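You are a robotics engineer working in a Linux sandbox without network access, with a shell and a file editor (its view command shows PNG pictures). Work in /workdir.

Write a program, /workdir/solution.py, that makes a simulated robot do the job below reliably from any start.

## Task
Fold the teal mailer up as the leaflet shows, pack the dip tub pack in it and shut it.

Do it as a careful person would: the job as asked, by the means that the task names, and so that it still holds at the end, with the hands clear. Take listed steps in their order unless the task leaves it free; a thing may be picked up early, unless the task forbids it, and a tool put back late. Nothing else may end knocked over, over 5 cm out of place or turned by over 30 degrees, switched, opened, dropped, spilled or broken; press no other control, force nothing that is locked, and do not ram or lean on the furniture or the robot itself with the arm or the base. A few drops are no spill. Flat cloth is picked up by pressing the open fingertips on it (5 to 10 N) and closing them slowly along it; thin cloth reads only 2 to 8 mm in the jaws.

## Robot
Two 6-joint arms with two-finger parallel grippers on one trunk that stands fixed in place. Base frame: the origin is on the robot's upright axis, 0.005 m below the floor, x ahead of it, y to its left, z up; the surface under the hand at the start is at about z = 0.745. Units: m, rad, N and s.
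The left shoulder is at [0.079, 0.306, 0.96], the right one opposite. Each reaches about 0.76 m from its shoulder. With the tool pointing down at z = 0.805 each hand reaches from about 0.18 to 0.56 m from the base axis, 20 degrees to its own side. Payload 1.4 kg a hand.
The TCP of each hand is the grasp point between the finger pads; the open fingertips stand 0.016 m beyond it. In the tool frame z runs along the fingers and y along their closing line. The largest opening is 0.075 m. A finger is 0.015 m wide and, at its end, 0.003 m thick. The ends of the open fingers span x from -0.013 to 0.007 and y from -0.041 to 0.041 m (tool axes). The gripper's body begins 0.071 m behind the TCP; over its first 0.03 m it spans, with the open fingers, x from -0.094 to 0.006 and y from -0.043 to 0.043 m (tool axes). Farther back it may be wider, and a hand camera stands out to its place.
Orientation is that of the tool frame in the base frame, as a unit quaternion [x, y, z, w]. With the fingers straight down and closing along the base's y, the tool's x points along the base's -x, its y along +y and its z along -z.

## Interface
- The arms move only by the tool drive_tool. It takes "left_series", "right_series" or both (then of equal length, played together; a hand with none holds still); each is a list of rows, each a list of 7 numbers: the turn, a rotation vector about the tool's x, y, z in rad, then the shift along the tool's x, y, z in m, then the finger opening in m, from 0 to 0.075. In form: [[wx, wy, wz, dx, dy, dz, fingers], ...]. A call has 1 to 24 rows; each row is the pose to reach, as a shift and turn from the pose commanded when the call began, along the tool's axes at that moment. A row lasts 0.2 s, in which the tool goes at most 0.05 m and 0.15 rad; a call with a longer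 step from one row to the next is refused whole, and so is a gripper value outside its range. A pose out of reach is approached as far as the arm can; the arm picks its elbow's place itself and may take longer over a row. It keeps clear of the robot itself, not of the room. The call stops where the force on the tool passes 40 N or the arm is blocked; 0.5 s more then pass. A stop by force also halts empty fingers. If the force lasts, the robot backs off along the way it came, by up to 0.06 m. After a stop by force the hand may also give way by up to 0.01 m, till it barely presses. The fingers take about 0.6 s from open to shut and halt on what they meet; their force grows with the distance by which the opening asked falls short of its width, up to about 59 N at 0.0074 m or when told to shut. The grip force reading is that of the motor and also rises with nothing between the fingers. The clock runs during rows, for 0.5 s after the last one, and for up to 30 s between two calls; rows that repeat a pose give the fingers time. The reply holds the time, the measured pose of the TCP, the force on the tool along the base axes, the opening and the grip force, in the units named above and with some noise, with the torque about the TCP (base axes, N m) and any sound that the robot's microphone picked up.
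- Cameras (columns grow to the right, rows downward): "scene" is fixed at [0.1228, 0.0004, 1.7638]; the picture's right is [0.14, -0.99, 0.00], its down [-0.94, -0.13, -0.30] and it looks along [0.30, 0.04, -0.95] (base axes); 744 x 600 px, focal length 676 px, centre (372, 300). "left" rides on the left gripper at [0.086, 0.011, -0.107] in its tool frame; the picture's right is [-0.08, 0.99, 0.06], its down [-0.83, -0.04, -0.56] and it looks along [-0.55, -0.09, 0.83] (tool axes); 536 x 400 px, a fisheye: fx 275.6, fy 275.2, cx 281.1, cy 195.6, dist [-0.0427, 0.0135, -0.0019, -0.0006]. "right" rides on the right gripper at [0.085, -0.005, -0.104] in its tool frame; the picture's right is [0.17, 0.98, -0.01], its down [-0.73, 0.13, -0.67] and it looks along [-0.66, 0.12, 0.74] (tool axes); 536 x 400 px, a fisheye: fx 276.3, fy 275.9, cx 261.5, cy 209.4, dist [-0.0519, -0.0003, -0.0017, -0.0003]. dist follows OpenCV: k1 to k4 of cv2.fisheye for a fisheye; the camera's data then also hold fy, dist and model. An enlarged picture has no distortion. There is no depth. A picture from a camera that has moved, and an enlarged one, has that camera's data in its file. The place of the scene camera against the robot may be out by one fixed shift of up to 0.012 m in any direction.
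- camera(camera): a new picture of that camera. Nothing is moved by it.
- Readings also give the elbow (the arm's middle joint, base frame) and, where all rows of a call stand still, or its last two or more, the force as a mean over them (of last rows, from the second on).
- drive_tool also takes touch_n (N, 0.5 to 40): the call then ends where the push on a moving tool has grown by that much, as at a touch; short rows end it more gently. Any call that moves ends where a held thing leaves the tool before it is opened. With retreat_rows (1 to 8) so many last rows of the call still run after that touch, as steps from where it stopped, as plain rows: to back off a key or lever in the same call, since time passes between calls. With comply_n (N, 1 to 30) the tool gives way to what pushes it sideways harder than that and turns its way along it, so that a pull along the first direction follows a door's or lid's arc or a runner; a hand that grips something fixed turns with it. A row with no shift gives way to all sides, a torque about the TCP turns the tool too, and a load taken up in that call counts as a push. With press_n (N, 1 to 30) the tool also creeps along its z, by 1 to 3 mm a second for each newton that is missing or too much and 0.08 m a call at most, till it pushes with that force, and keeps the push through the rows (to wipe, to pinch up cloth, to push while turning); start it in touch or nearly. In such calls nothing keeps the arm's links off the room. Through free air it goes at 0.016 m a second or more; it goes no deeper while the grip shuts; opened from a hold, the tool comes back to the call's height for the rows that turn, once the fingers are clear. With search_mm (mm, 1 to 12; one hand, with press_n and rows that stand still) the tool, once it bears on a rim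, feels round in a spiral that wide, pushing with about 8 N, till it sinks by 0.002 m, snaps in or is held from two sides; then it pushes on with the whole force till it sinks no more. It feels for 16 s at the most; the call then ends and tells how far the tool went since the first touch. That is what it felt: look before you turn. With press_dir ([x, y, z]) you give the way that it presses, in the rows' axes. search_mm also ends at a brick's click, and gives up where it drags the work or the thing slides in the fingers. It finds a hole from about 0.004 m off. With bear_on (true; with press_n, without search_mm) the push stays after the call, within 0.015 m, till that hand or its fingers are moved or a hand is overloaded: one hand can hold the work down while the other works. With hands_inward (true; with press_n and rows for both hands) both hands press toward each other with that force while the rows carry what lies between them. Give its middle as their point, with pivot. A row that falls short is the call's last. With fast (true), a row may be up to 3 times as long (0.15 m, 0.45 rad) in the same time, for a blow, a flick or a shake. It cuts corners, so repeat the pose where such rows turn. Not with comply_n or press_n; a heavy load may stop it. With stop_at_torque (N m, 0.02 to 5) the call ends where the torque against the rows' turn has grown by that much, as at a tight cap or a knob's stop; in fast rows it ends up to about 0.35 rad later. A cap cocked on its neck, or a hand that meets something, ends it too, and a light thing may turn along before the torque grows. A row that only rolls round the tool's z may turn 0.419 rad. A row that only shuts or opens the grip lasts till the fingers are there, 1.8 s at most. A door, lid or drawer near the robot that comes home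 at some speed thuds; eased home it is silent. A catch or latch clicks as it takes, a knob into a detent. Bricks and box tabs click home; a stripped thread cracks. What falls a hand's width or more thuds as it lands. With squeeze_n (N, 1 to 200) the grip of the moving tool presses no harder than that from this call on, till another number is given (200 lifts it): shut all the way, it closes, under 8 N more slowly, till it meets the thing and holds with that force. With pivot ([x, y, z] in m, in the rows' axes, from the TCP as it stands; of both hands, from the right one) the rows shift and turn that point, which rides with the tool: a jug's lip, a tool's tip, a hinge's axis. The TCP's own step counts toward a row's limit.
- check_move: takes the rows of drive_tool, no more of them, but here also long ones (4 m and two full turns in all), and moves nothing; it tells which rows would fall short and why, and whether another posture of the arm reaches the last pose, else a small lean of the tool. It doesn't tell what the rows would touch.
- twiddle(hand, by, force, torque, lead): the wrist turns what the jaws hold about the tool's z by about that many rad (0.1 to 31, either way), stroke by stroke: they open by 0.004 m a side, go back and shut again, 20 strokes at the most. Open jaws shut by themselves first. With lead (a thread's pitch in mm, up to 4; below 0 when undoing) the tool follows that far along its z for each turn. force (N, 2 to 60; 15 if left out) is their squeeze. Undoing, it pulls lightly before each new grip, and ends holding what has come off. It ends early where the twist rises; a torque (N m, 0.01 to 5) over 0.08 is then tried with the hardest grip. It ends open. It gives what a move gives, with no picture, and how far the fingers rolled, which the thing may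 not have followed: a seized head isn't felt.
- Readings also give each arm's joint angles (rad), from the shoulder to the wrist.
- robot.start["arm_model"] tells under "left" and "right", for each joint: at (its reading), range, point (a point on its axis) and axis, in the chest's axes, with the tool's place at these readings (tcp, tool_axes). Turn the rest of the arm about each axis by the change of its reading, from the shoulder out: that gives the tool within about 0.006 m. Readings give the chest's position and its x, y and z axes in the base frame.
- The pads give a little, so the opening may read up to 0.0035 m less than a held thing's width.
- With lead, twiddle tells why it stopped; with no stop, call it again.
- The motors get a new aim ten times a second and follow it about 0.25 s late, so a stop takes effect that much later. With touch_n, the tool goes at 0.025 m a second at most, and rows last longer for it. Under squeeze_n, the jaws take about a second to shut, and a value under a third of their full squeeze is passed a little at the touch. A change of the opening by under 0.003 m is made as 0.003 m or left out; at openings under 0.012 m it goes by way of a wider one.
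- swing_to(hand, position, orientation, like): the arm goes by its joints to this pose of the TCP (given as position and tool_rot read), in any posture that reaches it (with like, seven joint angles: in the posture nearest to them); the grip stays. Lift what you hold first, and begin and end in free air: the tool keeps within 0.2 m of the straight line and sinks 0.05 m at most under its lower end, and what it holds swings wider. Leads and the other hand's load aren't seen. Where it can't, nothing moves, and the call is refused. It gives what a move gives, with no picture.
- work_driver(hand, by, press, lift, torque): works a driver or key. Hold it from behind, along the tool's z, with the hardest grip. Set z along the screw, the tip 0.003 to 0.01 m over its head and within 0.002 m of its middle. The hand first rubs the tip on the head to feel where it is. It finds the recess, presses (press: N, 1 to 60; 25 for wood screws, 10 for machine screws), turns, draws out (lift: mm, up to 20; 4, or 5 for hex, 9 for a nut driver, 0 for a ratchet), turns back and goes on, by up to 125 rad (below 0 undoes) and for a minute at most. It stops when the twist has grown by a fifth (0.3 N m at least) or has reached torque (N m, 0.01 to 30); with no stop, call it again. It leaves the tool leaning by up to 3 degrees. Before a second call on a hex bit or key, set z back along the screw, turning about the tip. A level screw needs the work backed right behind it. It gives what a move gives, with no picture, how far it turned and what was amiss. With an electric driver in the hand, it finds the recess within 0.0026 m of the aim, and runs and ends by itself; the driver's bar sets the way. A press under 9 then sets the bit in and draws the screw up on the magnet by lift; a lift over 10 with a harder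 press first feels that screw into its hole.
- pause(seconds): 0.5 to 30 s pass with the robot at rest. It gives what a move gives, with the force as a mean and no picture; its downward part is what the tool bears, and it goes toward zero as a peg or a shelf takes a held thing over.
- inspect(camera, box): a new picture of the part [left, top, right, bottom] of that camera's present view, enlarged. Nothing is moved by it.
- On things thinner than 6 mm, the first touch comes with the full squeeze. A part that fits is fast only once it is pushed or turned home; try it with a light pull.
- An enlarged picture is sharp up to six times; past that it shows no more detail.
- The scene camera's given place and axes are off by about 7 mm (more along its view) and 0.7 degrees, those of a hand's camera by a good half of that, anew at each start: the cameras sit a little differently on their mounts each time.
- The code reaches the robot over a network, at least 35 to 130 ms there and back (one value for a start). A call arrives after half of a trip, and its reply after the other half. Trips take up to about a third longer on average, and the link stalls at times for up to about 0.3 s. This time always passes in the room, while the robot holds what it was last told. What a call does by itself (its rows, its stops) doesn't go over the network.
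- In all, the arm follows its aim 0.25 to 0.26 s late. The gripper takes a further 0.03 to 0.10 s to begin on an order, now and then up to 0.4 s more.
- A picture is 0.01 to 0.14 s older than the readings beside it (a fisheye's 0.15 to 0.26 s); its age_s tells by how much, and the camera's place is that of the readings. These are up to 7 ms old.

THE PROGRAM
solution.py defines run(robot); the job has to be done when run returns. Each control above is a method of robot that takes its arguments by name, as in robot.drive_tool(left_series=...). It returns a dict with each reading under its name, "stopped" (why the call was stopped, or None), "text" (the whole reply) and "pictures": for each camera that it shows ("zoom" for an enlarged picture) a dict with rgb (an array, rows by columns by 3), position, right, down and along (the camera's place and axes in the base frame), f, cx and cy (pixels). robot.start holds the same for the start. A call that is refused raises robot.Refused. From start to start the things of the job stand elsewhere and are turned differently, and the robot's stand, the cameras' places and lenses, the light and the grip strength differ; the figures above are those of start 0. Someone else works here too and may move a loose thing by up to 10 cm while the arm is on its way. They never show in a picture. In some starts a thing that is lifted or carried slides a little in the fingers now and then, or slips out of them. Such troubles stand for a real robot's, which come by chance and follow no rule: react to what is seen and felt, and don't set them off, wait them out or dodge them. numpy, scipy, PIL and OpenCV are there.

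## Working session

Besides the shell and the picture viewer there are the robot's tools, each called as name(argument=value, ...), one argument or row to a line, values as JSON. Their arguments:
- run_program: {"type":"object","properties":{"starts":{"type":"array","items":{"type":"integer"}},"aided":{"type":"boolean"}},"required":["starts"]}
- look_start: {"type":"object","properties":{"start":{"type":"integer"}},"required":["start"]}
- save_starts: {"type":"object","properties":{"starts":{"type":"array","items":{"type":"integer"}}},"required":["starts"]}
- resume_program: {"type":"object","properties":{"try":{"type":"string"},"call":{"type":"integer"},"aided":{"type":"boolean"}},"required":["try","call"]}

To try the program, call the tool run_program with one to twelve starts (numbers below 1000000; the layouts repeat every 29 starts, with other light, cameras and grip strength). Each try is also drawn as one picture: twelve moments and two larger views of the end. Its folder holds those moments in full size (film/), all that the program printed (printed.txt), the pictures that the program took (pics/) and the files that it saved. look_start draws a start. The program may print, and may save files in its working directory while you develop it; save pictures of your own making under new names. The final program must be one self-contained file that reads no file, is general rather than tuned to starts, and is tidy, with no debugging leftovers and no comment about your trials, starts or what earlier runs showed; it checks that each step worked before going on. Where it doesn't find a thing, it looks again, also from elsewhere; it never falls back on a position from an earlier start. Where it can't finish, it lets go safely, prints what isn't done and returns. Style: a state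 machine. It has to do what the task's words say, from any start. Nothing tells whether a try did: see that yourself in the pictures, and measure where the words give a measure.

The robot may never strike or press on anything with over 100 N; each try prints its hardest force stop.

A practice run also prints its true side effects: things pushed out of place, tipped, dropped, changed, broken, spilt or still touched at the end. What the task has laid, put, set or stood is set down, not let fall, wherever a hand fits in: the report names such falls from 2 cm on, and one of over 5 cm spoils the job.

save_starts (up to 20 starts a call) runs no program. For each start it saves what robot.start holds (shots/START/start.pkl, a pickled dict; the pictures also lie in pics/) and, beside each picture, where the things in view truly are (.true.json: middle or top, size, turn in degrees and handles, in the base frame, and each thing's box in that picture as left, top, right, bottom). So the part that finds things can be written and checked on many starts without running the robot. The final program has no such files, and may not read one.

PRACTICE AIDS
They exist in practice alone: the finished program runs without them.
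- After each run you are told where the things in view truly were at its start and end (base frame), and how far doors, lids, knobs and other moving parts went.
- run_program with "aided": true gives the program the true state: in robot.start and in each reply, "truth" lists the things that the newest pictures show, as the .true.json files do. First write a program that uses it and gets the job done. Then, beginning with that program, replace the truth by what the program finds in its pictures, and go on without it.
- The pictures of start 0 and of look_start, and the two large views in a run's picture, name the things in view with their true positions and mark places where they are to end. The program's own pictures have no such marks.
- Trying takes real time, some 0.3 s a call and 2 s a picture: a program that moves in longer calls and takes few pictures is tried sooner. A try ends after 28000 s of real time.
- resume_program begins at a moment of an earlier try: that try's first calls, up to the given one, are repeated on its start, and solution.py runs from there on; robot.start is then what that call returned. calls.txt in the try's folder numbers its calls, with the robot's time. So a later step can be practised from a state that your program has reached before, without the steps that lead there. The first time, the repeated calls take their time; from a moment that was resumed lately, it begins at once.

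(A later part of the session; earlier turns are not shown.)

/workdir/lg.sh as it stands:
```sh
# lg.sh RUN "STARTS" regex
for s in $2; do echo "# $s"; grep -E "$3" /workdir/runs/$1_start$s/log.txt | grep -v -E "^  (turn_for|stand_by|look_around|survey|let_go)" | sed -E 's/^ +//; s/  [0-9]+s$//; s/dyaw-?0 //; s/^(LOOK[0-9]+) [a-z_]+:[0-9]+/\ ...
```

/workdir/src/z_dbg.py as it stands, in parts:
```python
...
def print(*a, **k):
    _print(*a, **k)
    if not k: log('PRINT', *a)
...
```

run_program(
  starts=[1,24,11,21,22],
  aided=true,
)

```text
start 1: the program ran to its end; ended at 851 s after 707 calls; force stops 0; side effects: none; picture: runs/083_start1/film.png
truly, at the start (base frame, m): teal mailer middle [0.304, 0.076, 0.737], turned -93.0 degrees; dip tub pack middle [0.604, -0.197, 0.756], turned 151.0 degrees; teal mailer inside top [0.308, 0.076, 0.738], turned -93.0 degrees; teal mailer left outer wall middle [0.311, 0.199, 0.737], turned to -0.0 degrees (shut 90.0, open 0.0); teal mailer left front ear middle [0.234, 0.195, 0.737], turned to -0.0 degrees (shut 90.0, open 0.0); teal mailer left wall top middle [0.313, 0.229, 0.737], turned to 0.0 degrees (shut 90.0, open 0.0); teal mailer left back ear middle [0.387, 0.187, 0.737], turned to 0.0 degrees (shut 90.0, open 0.0); teal mailer left inner wall middle [0.314, 0.259, 0.737], turned to 0.0 degrees (shut 90.0, open 0.0); teal mailer front wall middle [0.227, 0.08, 0.737], turned to -0.0 degrees (shut 90.0, open 0.0); teal mailer back wall middle [0.382, 0.072, 0.737], turned to -0.0 degrees (shut 90.0, open 0.0); teal mailer left lid wing middle [0.465, 0.171, 0.737], turned to 0.0 degrees (shut 90.0, open 0.0); teal mailer lid middle [0.459, 0.068, 0.737], turned to -0.0 degrees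 (shut 90.0, open 0.0); teal mailer right outer wall middle [0.298, -0.047, 0.737], turned to -0.0 degrees (shut 90.0, open 0.0); teal mailer right front ear middle [0.221, -0.035, 0.737], turned to -0.0 degrees (shut 90.0, open 0.0); teal mailer right back ear middle [0.375, -0.043, 0.737], turned to 0.0 degrees (shut 90.0, open 0.0); teal mailer right wall top middle [0.296, -0.077, 0.737], turned to 0.0 degrees (shut 90.0, open 0.0)
truly, at the end (base frame, m): teal mailer middle [0.403, 0.0, 0.737], turned -92.0 degrees; dip tub pack middle [0.406, 0.004, 0.759], turned -94.0 degrees; teal mailer inside top [0.407, 0.0, 0.738], turned -92.0 degrees
truly, parts that move: teal mailer left outer wall turns from 90 (shut) to 0 (open) degrees: -0 at the start, -0.2 to 90.6 on the way, 89.6 at the end; teal mailer left front ear turns from 90 (shut) to 0 (open) degrees: -0 at the start, -0 to 164 on the way, 89.4 at the end; teal mailer left wall top turns from 90 (shut) to 0 (open) degrees: 0 at the start, 0 to 98.8 on the way, 80.2 at the end; teal mailer left back ear turns from 90 (shut) to 0 (open) degrees: 0 at the start, -0.1 to 157.6 on the way, 89.4 at the end; teal mailer left inner wall turns from 90 (shut) to 0 (open) degrees: 0 at the start, 0 to 101.6 on the way, 99 at the end; teal mailer front wall turns from 90 (shut) to 0 (open) degrees: -0 at the start, -0.6 to 109.9 on the way, 90 at the end; teal mailer back wall turns from 90 (shut) to 0 (open) degrees: -0 at the start, -0 to 135.3 on the way, 89.4 at the end; teal mailer left lid wing turns from 90 (shut) to 0 (open) degrees: 0 at the start, 0 to 163.6 on the way, 78.2 at the end
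Not done: fold_wing left

start 24: the program ran to its end; ended at 714 s after 516 calls; force stops 0; side effects: tub mailer right side is still touched; tub mailer right inner is still touched; picture: runs/083_start24/film.png
truly, at the start (base frame, m): teal mailer middle [0.44, 0.063, 0.739], turned -103.0 degrees; dip tub pack middle [0.388, -0.281, 0.758], turned 33.0 degrees; teal mailer inside top [0.445, 0.062, 0.74], turned -103.0 degrees; teal mailer right inner wall middle [0.397, -0.129, 0.739], turned to 0.0 degrees (shut 90.0, open 0.0); teal mailer right wall top middle [0.404, -0.098, 0.739], turned to 0.0 degrees (shut 90.0, open 0.0); teal mailer right outer wall middle [0.411, -0.066, 0.739], turned to -0.0 degrees (shut 90.0, open 0.0); teal mailer right front ear middle [0.329, -0.04, 0.739], turned to -0.0 degrees (shut 90.0, open 0.0); teal mailer right back ear middle [0.496, -0.078, 0.739], turned to 0.0 degrees (shut 90.0, open 0.0); teal mailer right lid wing middle [0.584, -0.085, 0.739], turned to 0.0 degrees (shut 90.0, open 0.0); teal mailer front wall middle [0.356, 0.082, 0.739], turned to 0.0 degrees (shut 90.0, open 0.0); teal mailer back wall middle [0.525, 0.044, 0.739], turned to -0.0 degrees (shut 90.0, open 0.0); teal mailer left inner wall middle [0.484, 0.255, 0.739], turned to 0.0 degrees (shut 90.0, open 0.0); teal mailer left front ear middle [0.385, 0.204, 0.739], turned to -0.0 degrees (shut 90.0, open 0.0); teal mailer left wall top middle [0.477, 0.224, 0.739], turned to 0.0 degrees (shut 90.0, open 0.0); teal mailer lid middle [0.608, 0.025, 0.739], turned to -0.0 degrees (shut 90.0, open 0.0); teal mailer left outer wall middle [0.47, 0.193, 0.739], turned to -0.0 degrees (shut 90.0, open 0.0)
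truly, at the end (base frame, m): teal mailer middle [0.427, 0.018, 0.739], turned -100.0 degrees; dip tub pack middle [0.428, 0.015, 0.761], turned 80.0 degrees; teal mailer inside top [0.431, 0.017, 0.741], turned -100.0 degrees; teal mailer right inner wall middle [0.41, -0.078, 0.77], turned to 99.6 degrees (shut 90.0, open 0.0); teal mailer right outer wall middle [0.409, -0.084, 0.768], turned to 90.0 degrees (shut 90.0, open 0.0); teal mailer right wall top middle [0.41, -0.081, 0.798], turned to 80.8 degrees (shut 90.0, open 0.0); teal mailer right front ear middle [0.378, -0.075, 0.767], turned to 89.6 degrees (shut 90.0, open 0.0); teal mailer right lid wing middle [0.467, -0.104, 0.854], turned to 0.7 degrees (shut 90.0, open 0.0); teal mailer front wall middle [0.37, 0.028, 0.768], turned to 90.0 degrees (shut 90.0, open 0.0); teal mailer back wall middle [0.484, 0.008, 0.768], turned to 89.2 degrees (shut 90.0, open 0.0); teal mailer lid middle [0.487, 0.007, 0.853], turned to -0.9 degrees (shut 90.0, open 0.0); teal mailer left wall top middle [0.444, 0.117, 0.798], turned to 79.7 degrees (shut 90.0, open 0.0); teal mailer left inner wall middle [0.444, 0.113, 0.77], turned to 99.5 degrees (shut 90.0, open 0.0); teal mailer tuck flap middle [0.49, 0.007, 0.935], turned to -1.4 degrees (shut 90.0, open 0.0); teal mailer left lid wing middle [0.506, 0.119, 0.854], turned to 1.3 degrees (shut 90.0, open 0.0); teal mailer left outer wall middle [0.445, 0.12, 0.768], turned to 89.6 degrees (shut 90.0, open 0.0)
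truly, parts that move: teal mailer right inner wall turns from 90 (shut) to 0 (open) degrees: 0 at the start, 0 to 111.2 on the way, 99.6 at the end; teal mailer right wall top turns from 90 (shut) to 0 (open) degrees: 0 at the start, 0 to 99.4 on the way, 80.8 at the end; teal mailer right outer wall turns from 90 (shut) to 0 (open) degrees: -0 at the start, -0.1 to 90.5 on the way, 90 at the end; teal mailer right front ear turns from 90 (shut) to 0 (open) degrees: -0 at the start, -0 to 164.6 on the way, 89.6 at the end; teal mailer right back ear turns from 90 (shut) to 0 (open) degrees: 0 at the start, -0.1 to 155.4 on the way, 89.5 at the end; teal mailer right lid wing turns from 90 (shut) to 0 (open) degrees: 0 at the start, 0 to 0.7 on the way, 0.7 at the end; teal mailer front wall turns from 90 (shut) to 0 (open) degrees: 0 at the start, -5.8 to 109 on the way, 90 at the end; teal mailer back wall turns from 90 (shut) to 0 (open) degrees: -0 at the start, -0 to 134.9 on the way, 89.2 at the end
roll_side: the right hand has no side wall
fold_flap: the left hand cannot reach [503. 123. 935.]
HALT failed fold_flap

start 11: the program ran to its end; ended at 605 s after 456 calls; force stops 0; side effects: tub mailer front is still touched; tub mailer left inner is still touched; picture: runs/083_start11/film.png
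truly, at the start (base frame, m): teal mailer middle [0.269, 0.107, 0.732], turned -89.0 degrees; dip tub pack middle [0.363, -0.185, 0.751], turned 174.0 degrees; teal mailer inside top [0.273, 0.107, 0.734], turned -89.0 degrees; teal mailer right inner wall middle [0.274, -0.097, 0.732], turned to 0.0 degrees (shut 90.0, open 0.0); teal mailer right wall top middle [0.273, -0.062, 0.732], turned to 0.0 degrees (shut 90.0, open 0.0); teal mailer right outer wall middle [0.272, -0.027, 0.732], turned to -0.0 degrees (shut 90.0, open 0.0); teal mailer right back ear middle [0.358, -0.013, 0.732], turned to 0.0 degrees (shut 90.0, open 0.0); teal mailer back wall middle [0.356, 0.109, 0.732], turned to -0.0 degrees (shut 90.0, open 0.0); teal mailer left back ear middle [0.351, 0.232, 0.732], turned to 0.0 degrees (shut 90.0, open 0.0); teal mailer left outer wall middle [0.265, 0.241, 0.732], turned to -0.0 degrees (shut 90.0, open 0.0); teal mailer right front ear middle [0.186, -0.017, 0.732], turned to -0.0 degrees (shut 90.0, open 0.0); teal mailer front wall middle [0.181, 0.105, 0.732], turned to -0.0 degrees (shut 90.0, open 0.0); teal mailer right lid wing middle [0.445, -0.002, 0.732], turned to 0.0 degrees (shut 90.0, open 0.0); teal mailer left wall top middle [0.264, 0.276, 0.732], turned to 0.0 degrees (shut 90.0, open 0.0); teal mailer lid middle [0.442, 0.111, 0.732], turned to -0.0 degrees (shut 90.0, open 0.0); teal mailer left front ear middle [0.18, 0.227, 0.732], turned to -0.0 degrees (shut 90.0, open 0.0)
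truly, at the end (base frame, m): teal mailer middle [0.39, 0.003, 0.732], turned -88.0 degrees; dip tub pack middle [0.57, -0.216, 0.751], turned -166.0 degrees; teal mailer inside top [0.394, 0.003, 0.734], turned -88.0 degrees; teal mailer front wall middle [0.335, 0.001, 0.764], turned to 91.0 degrees (shut 90.0, open 0.0); teal mailer left inner wall middle [0.387, 0.116, 0.797], turned to 50.8 degrees (shut 90.0, open 0.0); teal mailer left back ear middle [0.432, 0.1, 0.77], turned to 93.5 degrees (shut 90.0, open 0.0); teal mailer right front ear middle [0.362, -0.096, 0.762], turned to 90.9 degrees (shut 90.0, open 0.0); teal mailer left front ear middle [0.357, 0.1, 0.762], turned to 89.1 degrees (shut 90.0, open 0.0); teal mailer left wall top middle [0.386, 0.147, 0.783], turned to 60.7 degrees (shut 90.0, open 0.0); teal mailer left outer wall middle [0.386, 0.126, 0.756], turned to 47.0 degrees (shut 90.0, open 0.0); teal mailer left lid wing middle [0.489, 0.119, 0.841], turned to -1.4 degrees (shut 90.0, open 0.0); teal mailer back wall middle [0.458, 0.005, 0.762], turned to 67.1 degrees (shut 90.0, open 0.0); teal mailer right outer wall middle [0.393, -0.129, 0.742], turned to 18.1 degrees (shut 90.0, open 0.0); teal mailer right back ear middle [0.438, -0.099, 0.77], turned to 78.7 degrees (shut 90.0, open 0.0); teal mailer lid middle [0.492, 0.006, 0.84], turned to -0.9 degrees (shut 90.0, open 0.0); teal mailer right wall top middle [0.394, -0.163, 0.753], turned to 1.0 degrees (shut 90.0, open 0.0)
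truly, parts that move: teal mailer right inner wall turns from 90 (shut) to 0 (open) degrees: 0 at the start, -3.6 to 11.5 on the way, 1.1 at the end; teal mailer right wall top turns from 90 (shut) to 0 (open) degrees: 0 at the start, -4.1 to 10.5 on the way, 1 at the end; teal mailer right outer wall turns from 90 (shut) to 0 (open) degrees: -0 at the start, -8.2 to 56.3 on the way, 18.1 at the end; teal mailer right back ear turns from 90 (shut) to 0 (open) degrees: 0 at the start, -0.3 to 133.5 on the way, 78.7 at the end; teal mailer back wall turns from 90 (shut) to 0 (open) degrees: -0 at the start, -0 to 135.8 on the way, 67.1 at the end; teal mailer left back ear turns from 90 (shut) to 0 (open) degrees: 0 at the start, -0.1 to 157.1 on the way, 93.5 at the end; teal mailer left outer wall turns from 90 (shut) to 0 (open) degrees: -0 at the start, -0.6 to 90.5 on the way, 47 at the end; teal mailer right front ear turns from 90 (shut) to 0 (open) degrees: -0 at the start, -0 to 163.8 on the way, 90.9 at the end
roll_side: the left hand has no side wall
roll_side: the back wall does not come upright
HALT failed roll_side_left

start 21: the program ran to its end; ended at 621 s after 413 calls; force stops 0; side effects: tub mailer is still touched; tub mailer left back ear is still touched; picture: runs/083_start21/film.png
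truly, at the start (base frame, m): teal mailer middle [0.449, 0.167, 0.739], turned -114.0 degrees; dip tub pack middle [0.448, -0.139, 0.757], turned -4.0 degrees; teal mailer inside top [0.453, 0.165, 0.74], turned -114.0 degrees; teal mailer left front ear middle [0.415, 0.31, 0.739], turned to -0.0 degrees (shut 90.0, open 0.0); teal mailer front wall middle [0.366, 0.203, 0.739], turned to 0.0 degrees (shut 90.0, open 0.0); teal mailer left outer wall middle [0.499, 0.282, 0.739], turned to -0.0 degrees (shut 90.0, open 0.0); teal mailer left wall top middle [0.513, 0.313, 0.739], turned to 0.0 degrees (shut 90.0, open 0.0); teal mailer left inner wall middle [0.526, 0.344, 0.739], turned to 0.0 degrees (shut 90.0, open 0.0); teal mailer right front ear middle [0.32, 0.094, 0.739], turned to -0.0 degrees (shut 90.0, open 0.0); teal mailer left back ear middle [0.577, 0.239, 0.739], turned to 0.0 degrees (shut 90.0, open 0.0); teal mailer back wall middle [0.532, 0.13, 0.739], turned to -0.0 degrees (shut 90.0, open 0.0); teal mailer right outer wall middle [0.398, 0.051, 0.739], turned to -0.0 degrees (shut 90.0, open 0.0); teal mailer right wall top middle [0.385, 0.02, 0.739], turned to 0.0 degrees (shut 90.0, open 0.0); teal mailer right back ear middle [0.483, 0.023, 0.739], turned to 0.0 degrees (shut 90.0, open 0.0); teal mailer right inner wall middle [0.371, -0.01, 0.739], turned to 0.0 degrees (shut 90.0, open 0.0); teal mailer left lid wing middle [0.656, 0.192, 0.739], turned to 0.0 degrees (shut 90.0, open 0.0)
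truly, at the end (base frame, m): teal mailer middle [0.443, 0.032, 0.739], turned -94.0 degrees; dip tub pack middle [0.595, -0.245, 0.757], turned 13.0 degrees; teal mailer inside top [0.448, 0.032, 0.74], turned -94.0 degrees; teal mailer right inner wall middle [0.432, -0.15, 0.784], turned to 1.2 degrees (shut 90.0, open 0.0); teal mailer right wall top middle [0.434, -0.12, 0.768], turned to 1.3 degrees (shut 90.0, open 0.0); teal mailer left front ear middle [0.397, 0.125, 0.777], turned to 94.5 degrees (shut 90.0, open 0.0); teal mailer left outer wall middle [0.451, 0.158, 0.739], turned to 0.7 degrees (shut 90.0, open 0.0); teal mailer right outer wall middle [0.436, -0.09, 0.753], turned to 26.8 degrees (shut 90.0, open 0.0); teal mailer front wall middle [0.368, 0.037, 0.765], turned to 59.3 degrees (shut 90.0, open 0.0); teal mailer left back ear middle [0.53, 0.133, 0.769], turned to 57.2 degrees (shut 90.0, open 0.0); teal mailer back wall middle [0.532, 0.026, 0.749], turned to 18.7 degrees (shut 90.0, open 0.0); teal mailer left wall top middle [0.454, 0.192, 0.739], turned to 0.5 degrees (shut 90.0, open 0.0); teal mailer right front ear middle [0.386, -0.053, 0.777], turned to 95.9 degrees (shut 90.0, open 0.0); teal mailer right back ear middle [0.516, -0.065, 0.773], turned to 88.7 degrees (shut 90.0, open 0.0); teal mailer left inner wall middle [0.456, 0.225, 0.74], turned to 0.3 degrees (shut 90.0, open 0.0); teal mailer lid middle [0.616, 0.021, 0.776], turned to -0.8 degrees (shut 90.0, open 0.0)
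truly, parts that move: teal mailer left front ear turns from 90 (shut) to 0 (open) degrees: -0 at the start, -0 to 166 on the way, 94.5 at the end; teal mailer front wall turns from 90 (shut) to 0 (open) degrees: 0 at the start, -4.6 to 109.3 on the way, 59.3 at the end; teal mailer left outer wall turns from 90 (shut) to 0 (open) degrees: -0 at the start, -0.6 to 2.2 on the way, 0.7 at the end; teal mailer left wall top turns from 90 (shut) to 0 (open) degrees: 0 at the start, 0 to 0.6 on the way, 0.5 at the end; teal mailer left inner wall turns from 90 (shut) to 0 (open) degrees: 0 at the start, 0 to 0.4 on the way, 0.3 at the end; teal mailer right front ear turns from 90 (shut) to 0 (open) degrees: -0 at the start, -0 to 164.3 on the way, 95.9 at the end; teal mailer left back ear turns from 90 (shut) to 0 (open) degrees: 0 at the start, -3.2 to 120.1 on the way, 57.2 at the end; teal mailer back wall turns from 90 (shut) to 0 (open) degrees: -0 at the start, -0 to 135.3 on the way, 18.7 at the end
align: the mailer does not look as expected
fold_back: the right hand has no strip
HALT failed fold_back

start 22: the program ran to its end; ended at 79 s after 62 calls; force stops 0; side effects: none; picture: runs/083_start22/film.png
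truly, at the start (base frame, m): teal mailer middle [0.342, 0.318, 0.74], turned -140.0 degrees; dip tub pack middle [0.33, 0.029, 0.759], turned -80.0 degrees; teal mailer inside top [0.345, 0.315, 0.742], turned -140.0 degrees; teal mailer right lid wing middle [0.37, 0.125, 0.74], turned to 0.0 degrees (shut 90.0, open 0.0); teal mailer right back ear middle [0.307, 0.181, 0.74], turned to 0.0 degrees (shut 90.0, open 0.0); teal mailer right outer wall middle [0.249, 0.239, 0.74], turned to -0.0 degrees (shut 90.0, open 0.0); teal mailer right front ear middle [0.202, 0.306, 0.74], turned to -0.0 degrees (shut 90.0, open 0.0); teal mailer right wall top middle [0.225, 0.22, 0.74], turned to 0.0 degrees (shut 90.0, open 0.0); teal mailer front wall middle [0.289, 0.381, 0.74], turned to 0.0 degrees (shut 90.0, open 0.0); teal mailer right inner wall middle [0.202, 0.2, 0.74], turned to 0.0 degrees (shut 90.0, open 0.0); teal mailer back wall middle [0.396, 0.254, 0.74], turned to -0.0 degrees (shut 90.0, open 0.0); teal mailer lid middle [0.448, 0.192, 0.74], turned to -0.0 degrees (shut 90.0, open 0.0); teal mailer left front ear middle [0.377, 0.454, 0.74], turned to -0.0 degrees (shut 90.0, open 0.0); teal mailer tuck flap middle [0.498, 0.132, 0.74], turned to -0.0 degrees (shut 90.0, open 0.0); teal mailer left outer wall middle [0.435, 0.396, 0.74], turned to -0.0 degrees (shut 90.0, open 0.0); teal mailer left back ear middle [0.483, 0.329, 0.74], turned to 0.0 degrees (shut 90.0, open 0.0)
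truly, at the end (base frame, m): teal mailer middle [0.342, 0.318, 0.74], turned -140.0 degrees; dip tub pack middle [0.33, 0.029, 0.759], turned -80.0 degrees; teal mailer inside top [0.345, 0.315, 0.742], turned -140.0 degrees; teal mailer right outer wall middle [0.249, 0.239, 0.74], turned to -0.0 degrees (shut 90.0, open 0.0); teal mailer right front ear middle [0.202, 0.306, 0.74], turned to -0.0 degrees (shut 90.0, open 0.0); teal mailer right wall top middle [0.225, 0.22, 0.74], turned to 0.0 degrees (shut 90.0, open 0.0); teal mailer right inner wall middle [0.202, 0.2, 0.74], turned to 0.0 degrees (shut 90.0, open 0.0); teal mailer front wall middle [0.289, 0.381, 0.74], turned to 0.0 degrees (shut 90.0, open 0.0); teal mailer right back ear middle [0.307, 0.181, 0.74], turned to 0.0 degrees (shut 90.0, open 0.0); teal mailer back wall middle [0.396, 0.254, 0.74], turned to -0.0 degrees (shut 90.0, open 0.0); teal mailer right lid wing middle [0.37, 0.125, 0.74], turned to 0.0 degrees (shut 90.0, open 0.0); teal mailer lid middle [0.448, 0.192, 0.74], turned to -0.0 degrees (shut 90.0, open 0.0); teal mailer left outer wall middle [0.435, 0.396, 0.74], turned to -0.0 degrees (shut 90.0, open 0.0); teal mailer left front ear middle [0.377, 0.454, 0.74], turned to -0.0 degrees (shut 90.0, open 0.0); teal mailer left back ear middle [0.483, 0.329, 0.74], turned to 0.0 degrees (shut 90.0, open 0.0); teal mailer left wall top middle [0.459, 0.416, 0.74], turned to 0.0 degrees (shut 90.0, open 0.0)
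truly, parts that move: teal mailer right lid wing turns from 90 (shut) to 0 (open) degrees: 0 at the start, 0 to 0 on the way, 0 at the end; teal mailer right back ear turns from 90 (shut) to 0 (open) degrees: 0 at the start, 0 to 0 on the way, 0 at the end; teal mailer right outer wall turns from 90 (shut) to 0 (open) degrees: -0 at the start, -0 to -0 on the way, -0 at the end; teal mailer right front ear turns from 90 (shut) to 0 (open) degrees: -0 at the start, -0 to -0 on the way, -0 at the end; teal mailer right wall top turns from 90 (shut) to 0 (open) degrees: 0 at the start, 0 to 0 on the way, 0 at the end; teal mailer front wall turns from 90 (shut) to 0 (open) degrees: 0 at the start, 0 to 0 on the way, 0 at the end; teal mailer right inner wall turns from 90 (shut) to 0 (open) degrees: 0 at the start, 0 to 0 on the way, 0 at the end; teal mailer back wall turns from 90 (shut) to 0 (open) degrees: -0 at the start, -0 to -0 on the way, -0 at the end
survey: the robot is in its own way
survey: the robot is in its own way
HALT failed survey
```

```bash
cd /workdir; grep -h CHECK runs/083_start*/log.txt | cut -c1-110 | sort | uniq -c | sort -rn | head -8; sh lg.sh 083 1 . | sed -n '/STATE find_pack/,$p' | head -64
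```

```text
      4    CHECK left h(row 4: the arm would meet the robot's body; short by 0.005 m and 0.192 rad; ano
      4    CHECK left h(row 3: the arm would meet the robot's body; short by 0.002 m and 0.07 rad; anot
      1    CHECK right (row 6: the arm would meet the robot's body; short by 0.008 m and 0.0 rad; anoth
      1    CHECK right (row 6: the arm would meet the robot's body; short by 0.003 m and 0.0 rad; anoth
STATE find_pack call 390 t=520 real=842
LOOK32 ok 188/209 [445 0 -92] d[0 -2 -4] F:88/89 B:89/89
PACK scene [545 -212 1] [546 -212 756 -179 0]
STATE put_pack_in call 403 t=537 real=864
29 r[208 156 102] e[-2 -1 1] F[0 0 0] g75.0 
PACK right [546 -213 2] [546 -212 756 -179 0]
35 r[211 158 56] e[1 0 2] F[0 0 0] g75.0 
PACK right [547 -216 180] [546 -212 756 -179 0]
35 r[212 159 18] e[-1 0 2] F[0 0 0] g75.0 
83 r[212 160 17] e[-1 2 1] F[0 0 0] g41.6 
73 r[214 -14 32] e[-2 1 1] F[0 0 1] g41.6 
LOOK33 ok 258/285 [445 0 -92] d[0 -2 -4] F:88/89 B:89/89
77 r[-1 -3 82] e[-1 0 2] F[0 0 2] g41.6 
42 r[-1 5 27] e[-1 5 8] F[-1 0 -4] g41.6 
44 r[-1 2 97] e[-1 3 3] F[0 0 -1] g57.6 m[398 3 737 -91 0] lid=-1 
80 r[125 -38 122] e[-1 2 2] F[0 0 -2] g57.6 
LOOK34 ok 186/204 [449 0 -91] d[0 -2 -4] F:88/89 B:89/89
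PACK scene [399 0 88] [399 1 759 -92 0]
STATE fold_flap call 433 t=577 real=902
LOOK35 ok 326/357 [449 0 -91] d[0 -2 -4] F:88/89 B:89/89
34 r[90 -1 80] e[-3 -1 1] F[0 1 -1] g36.6 
35 r[93 0 26] e[1 0 1] F[0 0 0] g36.6 
83 r[93 1 26] e[1 1 1] F[0 0 0] g8.7 B=89 
38 r[93 0 26] e[0 0 0] F[0 0 -5] g8.7 
LOOK36 ok 294/370 [449 1 -91] d[0 -2 -4] F:89/89 B:89/89
01 l[109 53 181] e[-1 -1 -2] F[0 0 1] g49.9 
02 l[51 53 167] e[1 -1 -2] F[0 0 -1] g49.9 
83 l[50 56 171] e[0 3 3] F[-1 0 -2] g2.1 flap=2 
04 l[50 63 151] e[0 1 1] F[1 -2 0] g2.1 m[399 1 737 -91 0] B=86 lid=-12 flap=100 
06 l[50 49 162] e[0 2 2] F[-1 3 -3] g2.1 m[404 1 737 -93 0] B=89 lid=-1 flap=62 
07 l[145 18 182] e[-1 1 2] F[0 -1 0] g35.0 flap=58 
LOOK37 ok 250/284 [454 -2 -92] d[0 -1 -4] F:88/89 B:89/89
STATE fold_wing_right call 470 t=622 real=983
LOOK38 ok 358/412 [453 -2 -92] d[0 -2 -4] F:89/89 B:89/89
19 l[58 -56 82] e[1 -4 -2] F[0 0 1] g41.0 
20 l[35 -51 23] e[0 0 0] F[0 0 0] g41.0 
83 l[35 -51 23] e[0 0 0] F[0 0 0] g2.2 
22 l[37 -52 21] e[2 -1 -3] F[-1 0 -16] g2.2 
LOOK39 ok 303/378 [453 -3 -92] d[-1 -1 -4] F:90/91 B:89/89
27 r[110 79 87] e[-2 0 0] F[1 -1 0] g50.0 
28 r[114 50 85] e[-1 -4 -2] F[0 -1 0] g50.0 B=91 lid=2 Rw=8 
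40 r[113 41 87] e[-1 -2 -1] F[-1 -3 0] g49.8 F=91 Rw=14 
40 r[111 36 88] e[2 2 -1] F[-2 -3 0] g49.8 lid=5 Rw=20 
40 r[104 27 89] e[2 1 -3] F[-3 -2 0] g49.9 Rw=45 
40 r[93 27 98] e[1 5 4] F[-4 -1 0] g49.9 Rw=67 
40 r[93 24 96] e[0 2 2] F[-4 -2 0] g50.0 Rw=71 
40 r[76 13 96] e[-6 -7 1] F[-1 0 1] g50.0 lid=0 Rw=106 
40 r[80 17 97] e[-2 -3 1] F[-2 0 0] g50.0 Rw=104 
30 r[57 18 98] e[-3 -5 2] F[-1 0 -1] g50.0 Rw=132 
31 r[58 37 97] e[-2 -3 1] F[-1 0 0] g13.2 Rw=161 
33 r[145 22 95] e[1 1 0] F[0 0 0] g49.8 Rw=96 
LOOK40 ok 266/350 [452 -3 -92] d[-1 -1 -4] F:90/91 B:89/89
STATE fold_wing_left call 524 t=683 real=1095
LOOK41 ok 317/360 [452 -3 -92] d[-1 -1 -4] F:90/90 B:89/89
19 r[56 -55 84] e[-1 -3 1] F[0 0 1] g40.8 
20 r[36 -50 25] e[1 1 1] F[-1 0 -2] g40.8 
83 r[34 -50 25] e[-1 2 1] F[0 0 -1] g2.2 m[405 0 738 -92 1] 
22 r[36 -49 24] e[1 2 0] F[0 0 -15] g2.2 
LOOK42 ok 282/350 [455 -3 -92] d[-1 -1 -4] F:90/90 B:89/89
27 l[112 76 84] e[-1 -3 -4] F[0 1 0] g50.2 
28 l[114 49 83] e[0 -4 -4] F[0 -2 0] g50.0 Lw=8 
40 l[113 41 87] e[-1 -3 0] F[-1 -2 0] g50.0 lid=3 Lw=15 
40 l[111 35 88] e[1 2 0] F[-2 -2 0] g50.0 Lw=20 
40 l[106 28 88] e[3 2 -4] F[-4 -1 -1] g50.0 Lw=41 
```

```bash
cd /workdir && sh lg.sh 083 1 'Lw=|Lw:' | grep -v '^40' | tail -17; echo; sh lg.sh 083 "24" 'roll_side|HEARD|FAILED|take_stock' | sed -n '/STATE roll_side_right/,$p'; sh lg.sh 083 24 . | sed -n '/STATE put_pack_in/,$p' | tail -17; sh lg.sh 083 11 'be=|comb_ears|hold_ears|roll_side|FAILED' | head -42
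```

```text
# 1
28 l[114 49 83] e[0 -4 -4] F[0 -2 0] g50.0 Lw=8 
30 l[58 17 96] e[-2 -6 0] F[-2 1 0] g50.3 Lw=129 
31 l[60 39 95] e[0 0 0] F[-2 1 0] g13.9 Lw=158 
33 l[144 20 96] e[0 0 1] F[-1 1 -1] g49.8 Lw=76 
30 l[57 19 96] e[-2 -4 1] F[-1 1 -1] g49.8 Lw=130 
31 l[59 39 95] e[0 -1 0] F[-1 0 0] g13.1 Lw=159 
33 l[145 20 94] e[0 -1 -1] F[0 0 -1] g49.8 Lw=76 
30 l[57 18 95] e[-3 -5 0] F[-1 1 0] g49.9 Lw=128 
31 l[59 40 95] e[0 0 -1] F[-1 0 0] g13.9 Lw=159 
33 l[146 20 94] e[1 0 -2] F[-1 0 0] g50.0 Lw=78 
30 l[57 19 96] e[-2 -4 0] F[-2 1 -1] g50.2 Lw=130 
31 l[60 40 95] e[0 1 0] F[-2 0 -1] g10.8 Lw=164 
33 l[146 19 94] e[1 -1 -1] F[-1 1 -1] g50.0 Lw=78 

STATE roll_side_right call 374 t=520 real=791
LOOK33 ok 445/498 [490 0 -89] d[-6 -1 -3] dyaw1 F:89/90 B:89/90
64 r[242 -21 15] e[-1 -1 0] F[1 0 0] 
65 r[105 -4 85] e[-1 -4 -3] F[-2 2 -1] g30.0 Ro=88 Rt=4 
67 r[82 -4 73] e[6 -4 -2] F[-4 3 -6] g39.8 Ro=90 Rt=57 Ri=11 
71 r[75 6 47] e[-2 6 8] F[1 1 -4] g31.4 Rt=99 Ri=26 
72 r[102 9 26] e[-2 9 8] F[0 0 -4] g28.6 Ri=53 
76 r[98 10 27] e[-7 10 9] F[1 -3 3] g18.5 Rt=81 Ri=84 
PRINT roll_side: the right hand has no side wall
FAILED roll_side_right
STATE take_stock call 400 t=556 real=863
LOOK34 ok 130/158 [481 0 -99] d[4 -2 -3] F:89/90 B:92/90 Rfe:94/89 Rbe:94/90 Rt:49/56 Ri:50/62
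LOOK35 BAD 15/172 [356 16 -102] d[-65 5 55] dyaw-3 lift[0 89 0] F:89/90 B:89/90 Rfe:94/89 Rbe:94/90 Rt:50/56 Ri:50/62
LOOK36 ok 169/181 [471 1 -99] d[-5 -1 -3] F:83/90 B:89/90 Rfe:94/89 Rbe:94/90 Rt:47/56
STATE roll_side_right call 412 t=570 real=897
LOOK38 ok 376/449 [471 1 -99] d[-6 0 -2] F:83/90 B:89/90 Rfe:94/89 Rbe:95/90 Rt:49/56 Ri:71/62
69 r[115 -2 99] e[0 -3 0] F[-1 1 0] g55.3 
70 r[93 2 72] e[0 2 2] F[-2 2 -3] g48.4 Ro=60 
71 r[81 0 37] e[5 0 -2] F[1 0 -1] g30.9 Ro=88 Rt=70 Ri=82 
72 r[105 -3 16] e[1 -3 -2] F[0 -1 0] g28.0 Rt=76 Ri=85 
76 r[105 0 17] e[0 0 -1] F[0 -1 3] g9.5 Ro=90 Rt=70 Ri=110 
78 r[103 -1 18] e[-1 -1 0] F[0 1 -1] g9.1 
82 r[104 -5 13] e[1 -4 -5] F[0 0 -14] g9.2 m[421 11 739 -99 0] Rt=75 Ri=105 
HEARD click, click
82 r[107 -8 2] e[3 -3 -10] F[1 -2 -16] g9.7 Rt=80 Ri=100 
88 r[104 -3 6] e[-2 4 3] F[0 -1 -4] g8.7 
FAILED fold_flap
77 r[0 -1 89] e[0 2 5] F[0 0 0] g41.6 
42 r[-3 7 21] e[-3 7 2] F[0 -1 -1] g41.6 lid=-8 
44 r[-1 2 97] e[-1 2 3] F[0 0 -1] g57.5 lid=-1 
80 r[133 -43 121] e[1 -3 0] F[0 0 0] g57.5 
LOOK41 ok 163/181 [477 8 -100] d[-5 -1 -2] F:89/90 B:88/89
PACK scene [421 14 80] [427 15 761 80 0]
STATE fold_flap call 497 t=690 real=1046
LOOK42 ok 354/388 [477 8 -100] d[-5 -1 -2] F:89/90 B:88/89
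34 r[98 -1 84] e[-1 -2 1] F[0 1 -2] g35.6 
35 r[101 0 27] e[1 0 2] F[0 0 0] g35.6 
83 r[101 0 26] e[2 0 1] F[0 0 0] g8.5 
38 r[101 0 25] e[0 -1 -1] F[0 0 -5] g8.5 
LOOK43 ok 287/355 [478 8 -100] d[-6 -1 -2] F:89/90 B:88/89
01 l[255 -73 128] e[0 1 -1] F[0 0 1] g49.6 
PRINT fold_flap: the left hand cannot reach [503. 123. 935.]
FAILED fold_flap
PRINT HALT failed fold_flap
# 11
67 r[84 40 32] e[4 4 1] F[-2 1 0] m[385 17 732 -87 0] B=76 Rbe=105 Rw=6 
40 r[73 43 25] e[3 2 -1] F[-1 1 0] B=68 Rbe=131 
70 r[139 39 104] e[1 2 -1] F[-1 0 0] Rbe=79 
67 l[79 33 29] e[-1 -2 -1] F[-1 1 0] m[396 4 732 -91 0] B=69 Lbe=134 
40 l[70 42 28] e[0 2 2] F[-2 2 -2] B=65 Lbe=156 
70 l[139 34 104] e[0 2 0] F[0 0 0] Lbe=94 
STATE roll_side_left call 335 t=460 real=689
LOOK31 ok 472/509 [439 0 -92] d[-12 0 2] F:90/90 B:65/65
14 l[97 31 97] e[-2 0 0] F[0 1 0] 
15 l[93 3 59] e[1 2 -2] F[0 -1 -3] B=88 Lbe=96 Lw=-7 
LOOK32 ok 354/377 [439 0 -92] d[-12 0 2] F:89/90 B:87/88
LOOK33 ok 514/530 [439 -1 -93] d[-12 0 2] F:89/89 B:87/88
36 r[99 -1 108] e[1 -1 -1] F[0 0 1] g42.9 
37 r[99 -1 36] e[2 -1 1] F[-1 1 -2] g42.9 Ro=15 
83 r[98 0 35] e[0 0 0] F[0 0 0] g2.2 Lbe=94 Rfe=89 Rbe=89 Ro=18 
40 r[98 -1 34] e[0 -1 -1] F[0 0 -4] g2.2 
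LOOK34 ok 475/500 [439 -2 -93] d[-11 -1 2] F:89/89 B:87/87 Rfe:99/90 Rbe:80/90
64 l[252 -20 15] e[-1 0 -2] F[0 0 0] 
65 l[102 -6 92] e[-2 -6 -2] F[-1 1 0] g30.3 Lo=90 Lt=4 Li=3 
67 l[80 -5 78] e[5 -5 -3] F[-4 3 -6] g40.0 Lt=58 Li=11 
71 l[72 5 52] e[-2 5 7] F[1 1 -4] g29.6 Lt=99 Li=28 
72 l[101 7 31] e[-1 7 7] F[-1 1 -4] g26.6 Lfe=94 Li=56 
76 l[97 8 33] e[-6 8 9] F[1 -3 3] g17.4 m[397 0 733 -93 0] Lt=80 Li=86 Rfe=91 Rbe=91 
PRINT roll_side: the left hand has no side wall
FAILED roll_side_left
STATE roll_side_left call 402 t=537 real=849
LOOK39 ok 407/448 [442 -5 -93] d[-12 -1 2] F:89/89 B:77/77 Lbe:95/89 Lt:53/58 Li:54/48
14 l[93 18 96] e[-3 0 2] F[1 1 1] 
15 l[88 16 80] e[-5 15 19] F[1 -2 -8] Lbe=102 Lt=62 Li=54 
LOOK40 ok 365/393 [442 -5 -93] d[-12 -1 1] F:89/90 B:77/78 Lt:49/62 Li:68/54
23 l[92 11 96] e[-2 0 5] F[1 0 -1] Lbe=94 Lt=58 Li=48 
LOOK41 ok 389/423 [442 -5 -93] d[-12 -1 1] F:89/90 B:77/78 Lbe:101/93 Lt:43/58 Li:65/48
14 l[98 33 98] e[0 3 1] F[0 -1 -1] B=76 
15 l[90 27 83] e[-2 27 22] F[1 -4 -8] Lbe=107 Lt=63 Li=54 
LOOK42 ok 358/384 [442 -5 -93] d[-12 -1 1] F:90/90 B:73/74 Lt:44/63 Li:73/54
23 l[95 15 92] e[0 4 1] F[0 0 -1] Lbe=94 Lo=49 Lt=61 Li=50 
LOOK43 ok 383/423 [442 -4 -93] d[-12 0 1] F:89/90 B:74/74 Lbe:103/94 Lt:42/61 Li:77/50
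14 l[99 55 95] e[0 3 0] F[0 -1 0] B=68 Lt=58 Li=48 
15 l[96 38 82] e[4 37 22] F[0 -6 -6] m[394 1 732 -90 0] Lbe=99 Lo=47 Lt=64 Li=54 
LOOK44 ok 339/373 [437 0 -91] d[-11 -1 1] dyaw-1 F:90/90 B:66/66 Lt:47/64 Li:75/54
23 l[96 16 92] e[1 5 1] F[-1 -1 -1] m[390 3 732 -88 0] Lbe=94 Lt=61 Li=51 
```

```bash
cd /workdir && sh lg.sh 083 21 'PACK|STATE|B=|BAD' | head -60 | cut -c1-100
```

```text
# 21
STATE take_stock call 0 t=0 real=0
PACK scene [440 -143 175] [448 -139 757 -4 0]
STATE survey call 4 t=3 real=5
PACK scene [444 -124 178] [448 -139 757 -4 0]
STATE park_pack call 38 t=63 real=53
PACK right [447 -123 178] [448 -139 757 -4 0]
PACK right [447 -124 177] [448 -139 757 -4 0]
PACK scene [592 -217 15] [593 -238 757 13 0]
STATE align call 62 t=98 real=82
PACK scene [594 -215 16] [593 -238 757 13 0]
STATE fold_back call 81 t=128 real=117
68 r[275 68 265] e[0 1 -2] F[0 -1 1] g2.0 m[499 -15 969 -101 55] B=3 lid=3 Rt=1 Ri=1 
04 l[157 -93 178] e[-5 4 4] F[1 0 -2] g2.4 m[431 135 878 -103 58] B=25 lid=13 
05 l[159 -52 103] e[-2 0 -3] F[0 0 -3] g2.4 m[448 133 798 -102 93] B=93 lid=1 
07 l[160 -6 51] e[1 -4 13] F[0 3 -9] g75.2 m[482 125 781 -100 136] F=-5 B=135 
09 l[163 -98 96] e[1 -5 -5] F[0 0 0] g74.8 m[437 138 797 -104 78] F=1 B=78 
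STATE fold_front call 157 t=242 real=287
34 l[-126 51 115] e[-3 0 3] F[0 1 -1] g2.0 m[452 -37 788 -94 54] B=66 
STATE fold_ear_right_front call 177 t=270 real=328
STATE fold_ear_right_back call 196 t=297 real=375
66 r[113 87 27] e[-1 1 -1] F[1 0 1] B=70 Rbe=2 
67 r[96 64 40] e[21 23 9] F[-11 5 -10] m[423 5 739 -89 0] B=95 Rbe=21 Rw=14 
40 r[70 66 38] e[6 20 12] F[-3 0 -2] m[423 7 739 -89 0] B=92 Rbe=52 Rw=-3 
70 r[131 42 100] e[-1 0 -1] F[0 0 1] m[421 6 739 -90 0] B=78 Rbe=28 
STATE fold_ear_right_back call 219 t=328 real=437
67 r[73 36 27] e[-1 0 -1] F[-2 2 -1] B=73 Rbe=130 
40 r[65 46 26] e[1 4 2] F[-2 2 -2] B=65 Rbe=150 
STATE raise_strip_right call 238 t=354 real=488
STATE fold_ear_left_front call 258 t=376 real=534
STATE fold_ear_left_back call 298 t=432 real=620
STATE fold_ear_left_back call 319 t=462 real=679
67 l[71 30 23] e[-3 -10 -7] F[-1 2 0] B=48 Lbe=106 
40 l[64 38 22] e[-1 -8 -4] F[-1 2 0] B=38 Lbe=119 
40 l[66 41 23] e[1 -5 -4] F[-2 3 -1] B=33 
40 l[66 45 24] e[2 -1 -2] F[-2 3 -1] B=25 
STATE align call 342 t=491 real=747
LOOK31 BAD 10/487 [490 -6 -94] d[-60 60 -5] dyaw-1 F:90/90 B:23/26
STATE take_stock call 349 t=500 real=794
LOOK35 BAD 10/262 [608 40 -213] d[113 114 50] dyaw-123 lift[0 75 0] F:90/63 B:75/27
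PACK scene [604 -212 16] [595 -245 757 13 0]
STATE align call 361 t=537 real=873
97 l[233 -69 3] e[-2 -6 0] F[2 0 -7] r[-39 -75 5] e[2 2 2] F[-2 -2 -5] m[446 30 739 -93 0] F=59 B=30
PACK scene [597 -215 16] [595 -245 757 13 0]
STATE fold_back call 380 t=578 real=905
19 l[31 5 7] e[1 5 5] F[-1 0 -2] m[445 31 744 -93 5] B=24 
21 l[40 5 0] e[9 0 -7] F[-2 0 -10] m[444 32 739 -94 0] B=19 Lbe=58 
```

```bash
cd /workdir && sh lg.sh 083 21 . | sed -n '/STATE fold_ear_left_front/,/STATE align/p'; sh lg.sh 083 21 'LOOK([1-9]|1[0-6]) '
```

```text
STATE fold_ear_left_front call 258 t=376 real=534
LOOK24 ok 524/550 [484 8 -90] d[-11 21 -5] dyaw3 F:64/63 B:66/66
19 r[60 -100 82] e[0 -1 1] F[0 0 -1] g40.8 
20 r[35 -72 21] e[0 -2 -1] F[0 0 0] g40.8 
83 r[34 -69 22] e[-1 1 0] F[0 0 0] g2.0 
22 r[33 -55 25] e[-2 4 1] F[0 0 -12] g2.0 m[439 -12 739 -94 0] F=89 
LOOK25 ok 513/539 [488 8 -91] d[-10 21 -5] dyaw3 F:89/89 B:66/66
66 l[120 -74 39] e[-2 0 1] F[2 -1 2] 
67 l[67 -29 41] e[-3 0 2] F[-1 -1 0] Lfe=139 
40 l[57 -44 38] e[-3 -6 -1] F[0 -1 0] Lfe=166 
40 l[59 -40 39] e[-1 -2 0] F[0 -1 0] Lfe=162 
70 l[132 -4 86] e[-1 0 -1] F[0 0 0] Lfe=95 
LOOK26 ok 529/550 [489 8 -91] d[-10 22 -5] dyaw3 F:89/89 B:66/66
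STATE fold_ear_left_back call 298 t=432 real=620
LOOK27 ok 522/544 [489 8 -91] d[-10 22 -5] dyaw3 F:89/89 B:66/66
66 l[133 89 19] e[20 3 -9] F[-4 -1 -1] m[442 -21 739 -96 0] 
67 l[70 42 32] e[-4 2 1] F[0 0 0] 
40 l[64 50 29] e[-1 5 3] F[0 0 0] 
40 l[63 49 29] e[-1 4 3] F[0 0 0] 
70 l[133 41 100] e[0 -1 -2] F[0 0 0] 
LOOK28 ok 536/557 [491 -2 -93] d[-9 21 -5] dyaw3 F:90/90 B:66/66
STATE fold_ear_left_back call 319 t=462 real=679
LOOK29 ok 507/529 [491 -3 -93] d[-10 21 -5] dyaw3 F:90/90 B:66/66
66 l[140 93 19] e[27 6 -9] F[-1 -5 7] m[441 -23 739 -97 0] Lbe=-3 
67 l[71 30 23] e[-3 -10 -7] F[-1 2 0] B=48 Lbe=106 
40 l[64 38 22] e[-1 -8 -4] F[-1 2 0] B=38 Lbe=119 
40 l[66 41 23] e[1 -5 -4] F[-2 3 -1] B=33 
40 l[66 45 24] e[2 -1 -2] F[-2 3 -1] B=25 
70 l[134 41 100] e[1 -1 -2] F[-1 0 -1] Lbe=68 
LOOK30 ok 522/546 [490 -6 -94] d[-10 21 -5] dyaw3 F:90/90 B:23/23
STATE align call 342 t=491 real=747
# 21
LOOK1 ok 277/277 [496 138 -114] d[-7 -5 0] dyaw0
LOOK2 ok 452/456 [495 147 -113] d[-8 3 -3] dyaw1
LOOK3 ok 452/461 [494 150 -112] d[-10 6 -3] dyaw2
LOOK4 ok 412/421 [489 155 -112] d[-15 10 -2] dyaw2
LOOK5 ok 372/377 [488 159 -112] d[-16 14 0] dyaw2
LOOK6 ok 353/358 [488 160 -111] d[-16 14 0] dyaw3
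LOOK7 ok 276/276 [488 160 -111] d[-17 14 0] dyaw3
LOOK8 ok 276/276 [488 160 -111] d[-17 15 0] dyaw3
LOOK9 ok 524/549 [489 163 -111] d[-16 17 -2] dyaw3
LOOK10 ok 275/275 [481 87 -95] d[-12 17 -2] dyaw2
LOOK11 ok 423/443 [480 88 -95] d[-12 18 -4] dyaw2
LOOK12 ok 602/666 [525 -8 -98] d[-5 19 -5] dyaw3 lift[182 54 9]
LOOK13 ok 491/532 [523 -8 -98] d[-5 21 -5] dyaw3 lift[179 54 9]
LOOK14 ok 734/819 [433 154 -101] d[-15 18 -4] dyaw3 lift[0 79 0] B:76/78
LOOK15 ok 458/478 [477 5 -91] d[-9 19 -4] dyaw2 F:89/90 B:66/66
LOOK16 ok 394/414 [477 5 -91] d[-9 19 -5] dyaw2 F:89/90 B:66/66
```

```bash
cd /workdir
grep -v LOOK runs/083_start22/log.txt | cut -c1-120 | uniq | head -24; python3 - <<'E'
import pickle,numpy as np
np.set_printoptions(precision=2,suppress=True)
for m in pickle.load(open('/workdir/runs/083_start22/moves.pkl','rb')):
    if m[1]=='left': print(m[0],m[2],m[3])
s=pickle.load(open('/workdir/shots/22/start.pkl','rb')); print(s['left_position'],s['left_tool_rot'],s['left_joint angles'])
E
```

```text
STATE take_stock call 0 t=0 real=0
  PACK scene False [330 29 759 -80 0]
STATE survey call 4 t=4 real=6
  survey:959 l[11 -56 171] e[1 2 1] F[0 0 -1] g75.1 r[244 247 169] e[-2 -2 -1] F[0 1 1] g75.1 m[342 318 740 -140 0] 
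  survey:959 l[39 18 140] e[0 0 0] F[0 0 0] g75.1 r[166 265 140] e[0 1 0] F[0 0 -1] g75.1 
  survey:959 l[-3 -28 90] e[-2 0 0] F[0 0 1] g75.1 r[220 233 87] e[1 0 -3] F[0 0 0] g75.1 
  survey:959 l[-71 -22 120] e[0 -1 0] F[0 1 0] g75.1 r[225 161 119] e[0 -1 -1] F[3 1 2] g75.1 
   CHECK left h(row 3: the arm would meet the robot's body; short by 0.002 m and 0.07 rad; anot
  survey:959 l[-71 -22 120] e[0 -1 0] F[0 1 0] g75.1 r[225 162 119] e[0 -1 -1] F[2 1 2] g75.1 
PRINT survey: the robot is in its own way
FAILED survey
STATE take_stock call 31 t=38 real=34
  PACK scene False [330 29 759 -80 0]
STATE survey call 35 t=43 real=39
  survey:959 l[10 -57 170] e[-1 1 0] F[0 0 0] g75.1 r[245 247 171] e[-1 -2 1] F[0 0 0] g75.1 
  survey:959 l[39 18 139] e[1 0 -1] F[0 0 1] g75.1 r[168 264 140] e[1 1 0] F[0 0 0] g75.1 
  survey:959 l[-2 -29 90] e[-1 0 0] F[0 0 0] g75.1 r[221 232 88] e[2 0 -2] F[0 0 0] g75.1 
  survey:959 l[-71 -23 119] e[1 0 -1] F[0 0 0] g75.1 r[225 161 120] e[-1 -1 0] F[3 1 2] g75.1 
   CHECK left h(row 4: the arm would meet the robot's body; short by 0.005 m and 0.192 rad; ano
  survey:959 l[-71 -23 119] e[1 0 -1] F[0 0 0] g75.1 r[225 162 120] e[-1 0 0] F[2 1 2] g75.1 
PRINT survey: the robot is in its own way
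FAILED survey
PRINT HALT failed survey
survey:959 [-0.21  0.14  1.88  1.13  1.5  -0.21] [-0.2   0.15  1.9   1.12  1.49 -0.22]
survey:959 [-0.22  0.52  1.57  1.32  1.01 -1.25] [-0.23  0.53  1.55  1.33  1.   -1.27]
survey:959 [-0.58  0.59  2.    0.98  0.68 -0.52] [-0.59  0.61  2.    0.98  0.67 -0.52]
survey:959 [-0.68 -0.16  2.78  0.34  0.69  0.53] [-0.68 -0.18  2.79  0.32  0.7   0.54]
survey:959 [-0.68 -0.16  2.78  0.34  0.69  0.53] [-0.68 -0.18  2.79  0.32  0.7   0.54]
survey:959 [-0.21  0.13  1.89  1.13  1.5  -0.21] [-0.2   0.15  1.9   1.12  1.49 -0.22]
survey:959 [-0.22  0.52  1.57  1.32  1.02 -1.25] [-0.23  0.53  1.55  1.33  1.   -1.27]
survey:959 [-0.59  0.59  1.99  0.99  0.68 -0.53] [-0.59  0.61  2.    0.98  0.67 -0.52]
survey:959 [-0.68 -0.15  2.78  0.33  0.69  0.53] [-0.68 -0.18  2.79  0.33  0.7   0.54]
survey:959 [-0.68 -0.15  2.78  0.33  0.69  0.53] [-0.68 -0.18  2.79  0.33  0.7   0.54]
[0.2599, 0.2965, 0.9947] [0.002, 1.0, -0.005, 0.002] [0.007, -0.108, 0.0, 1.869, 1.379, 1.56, 0.005]
```

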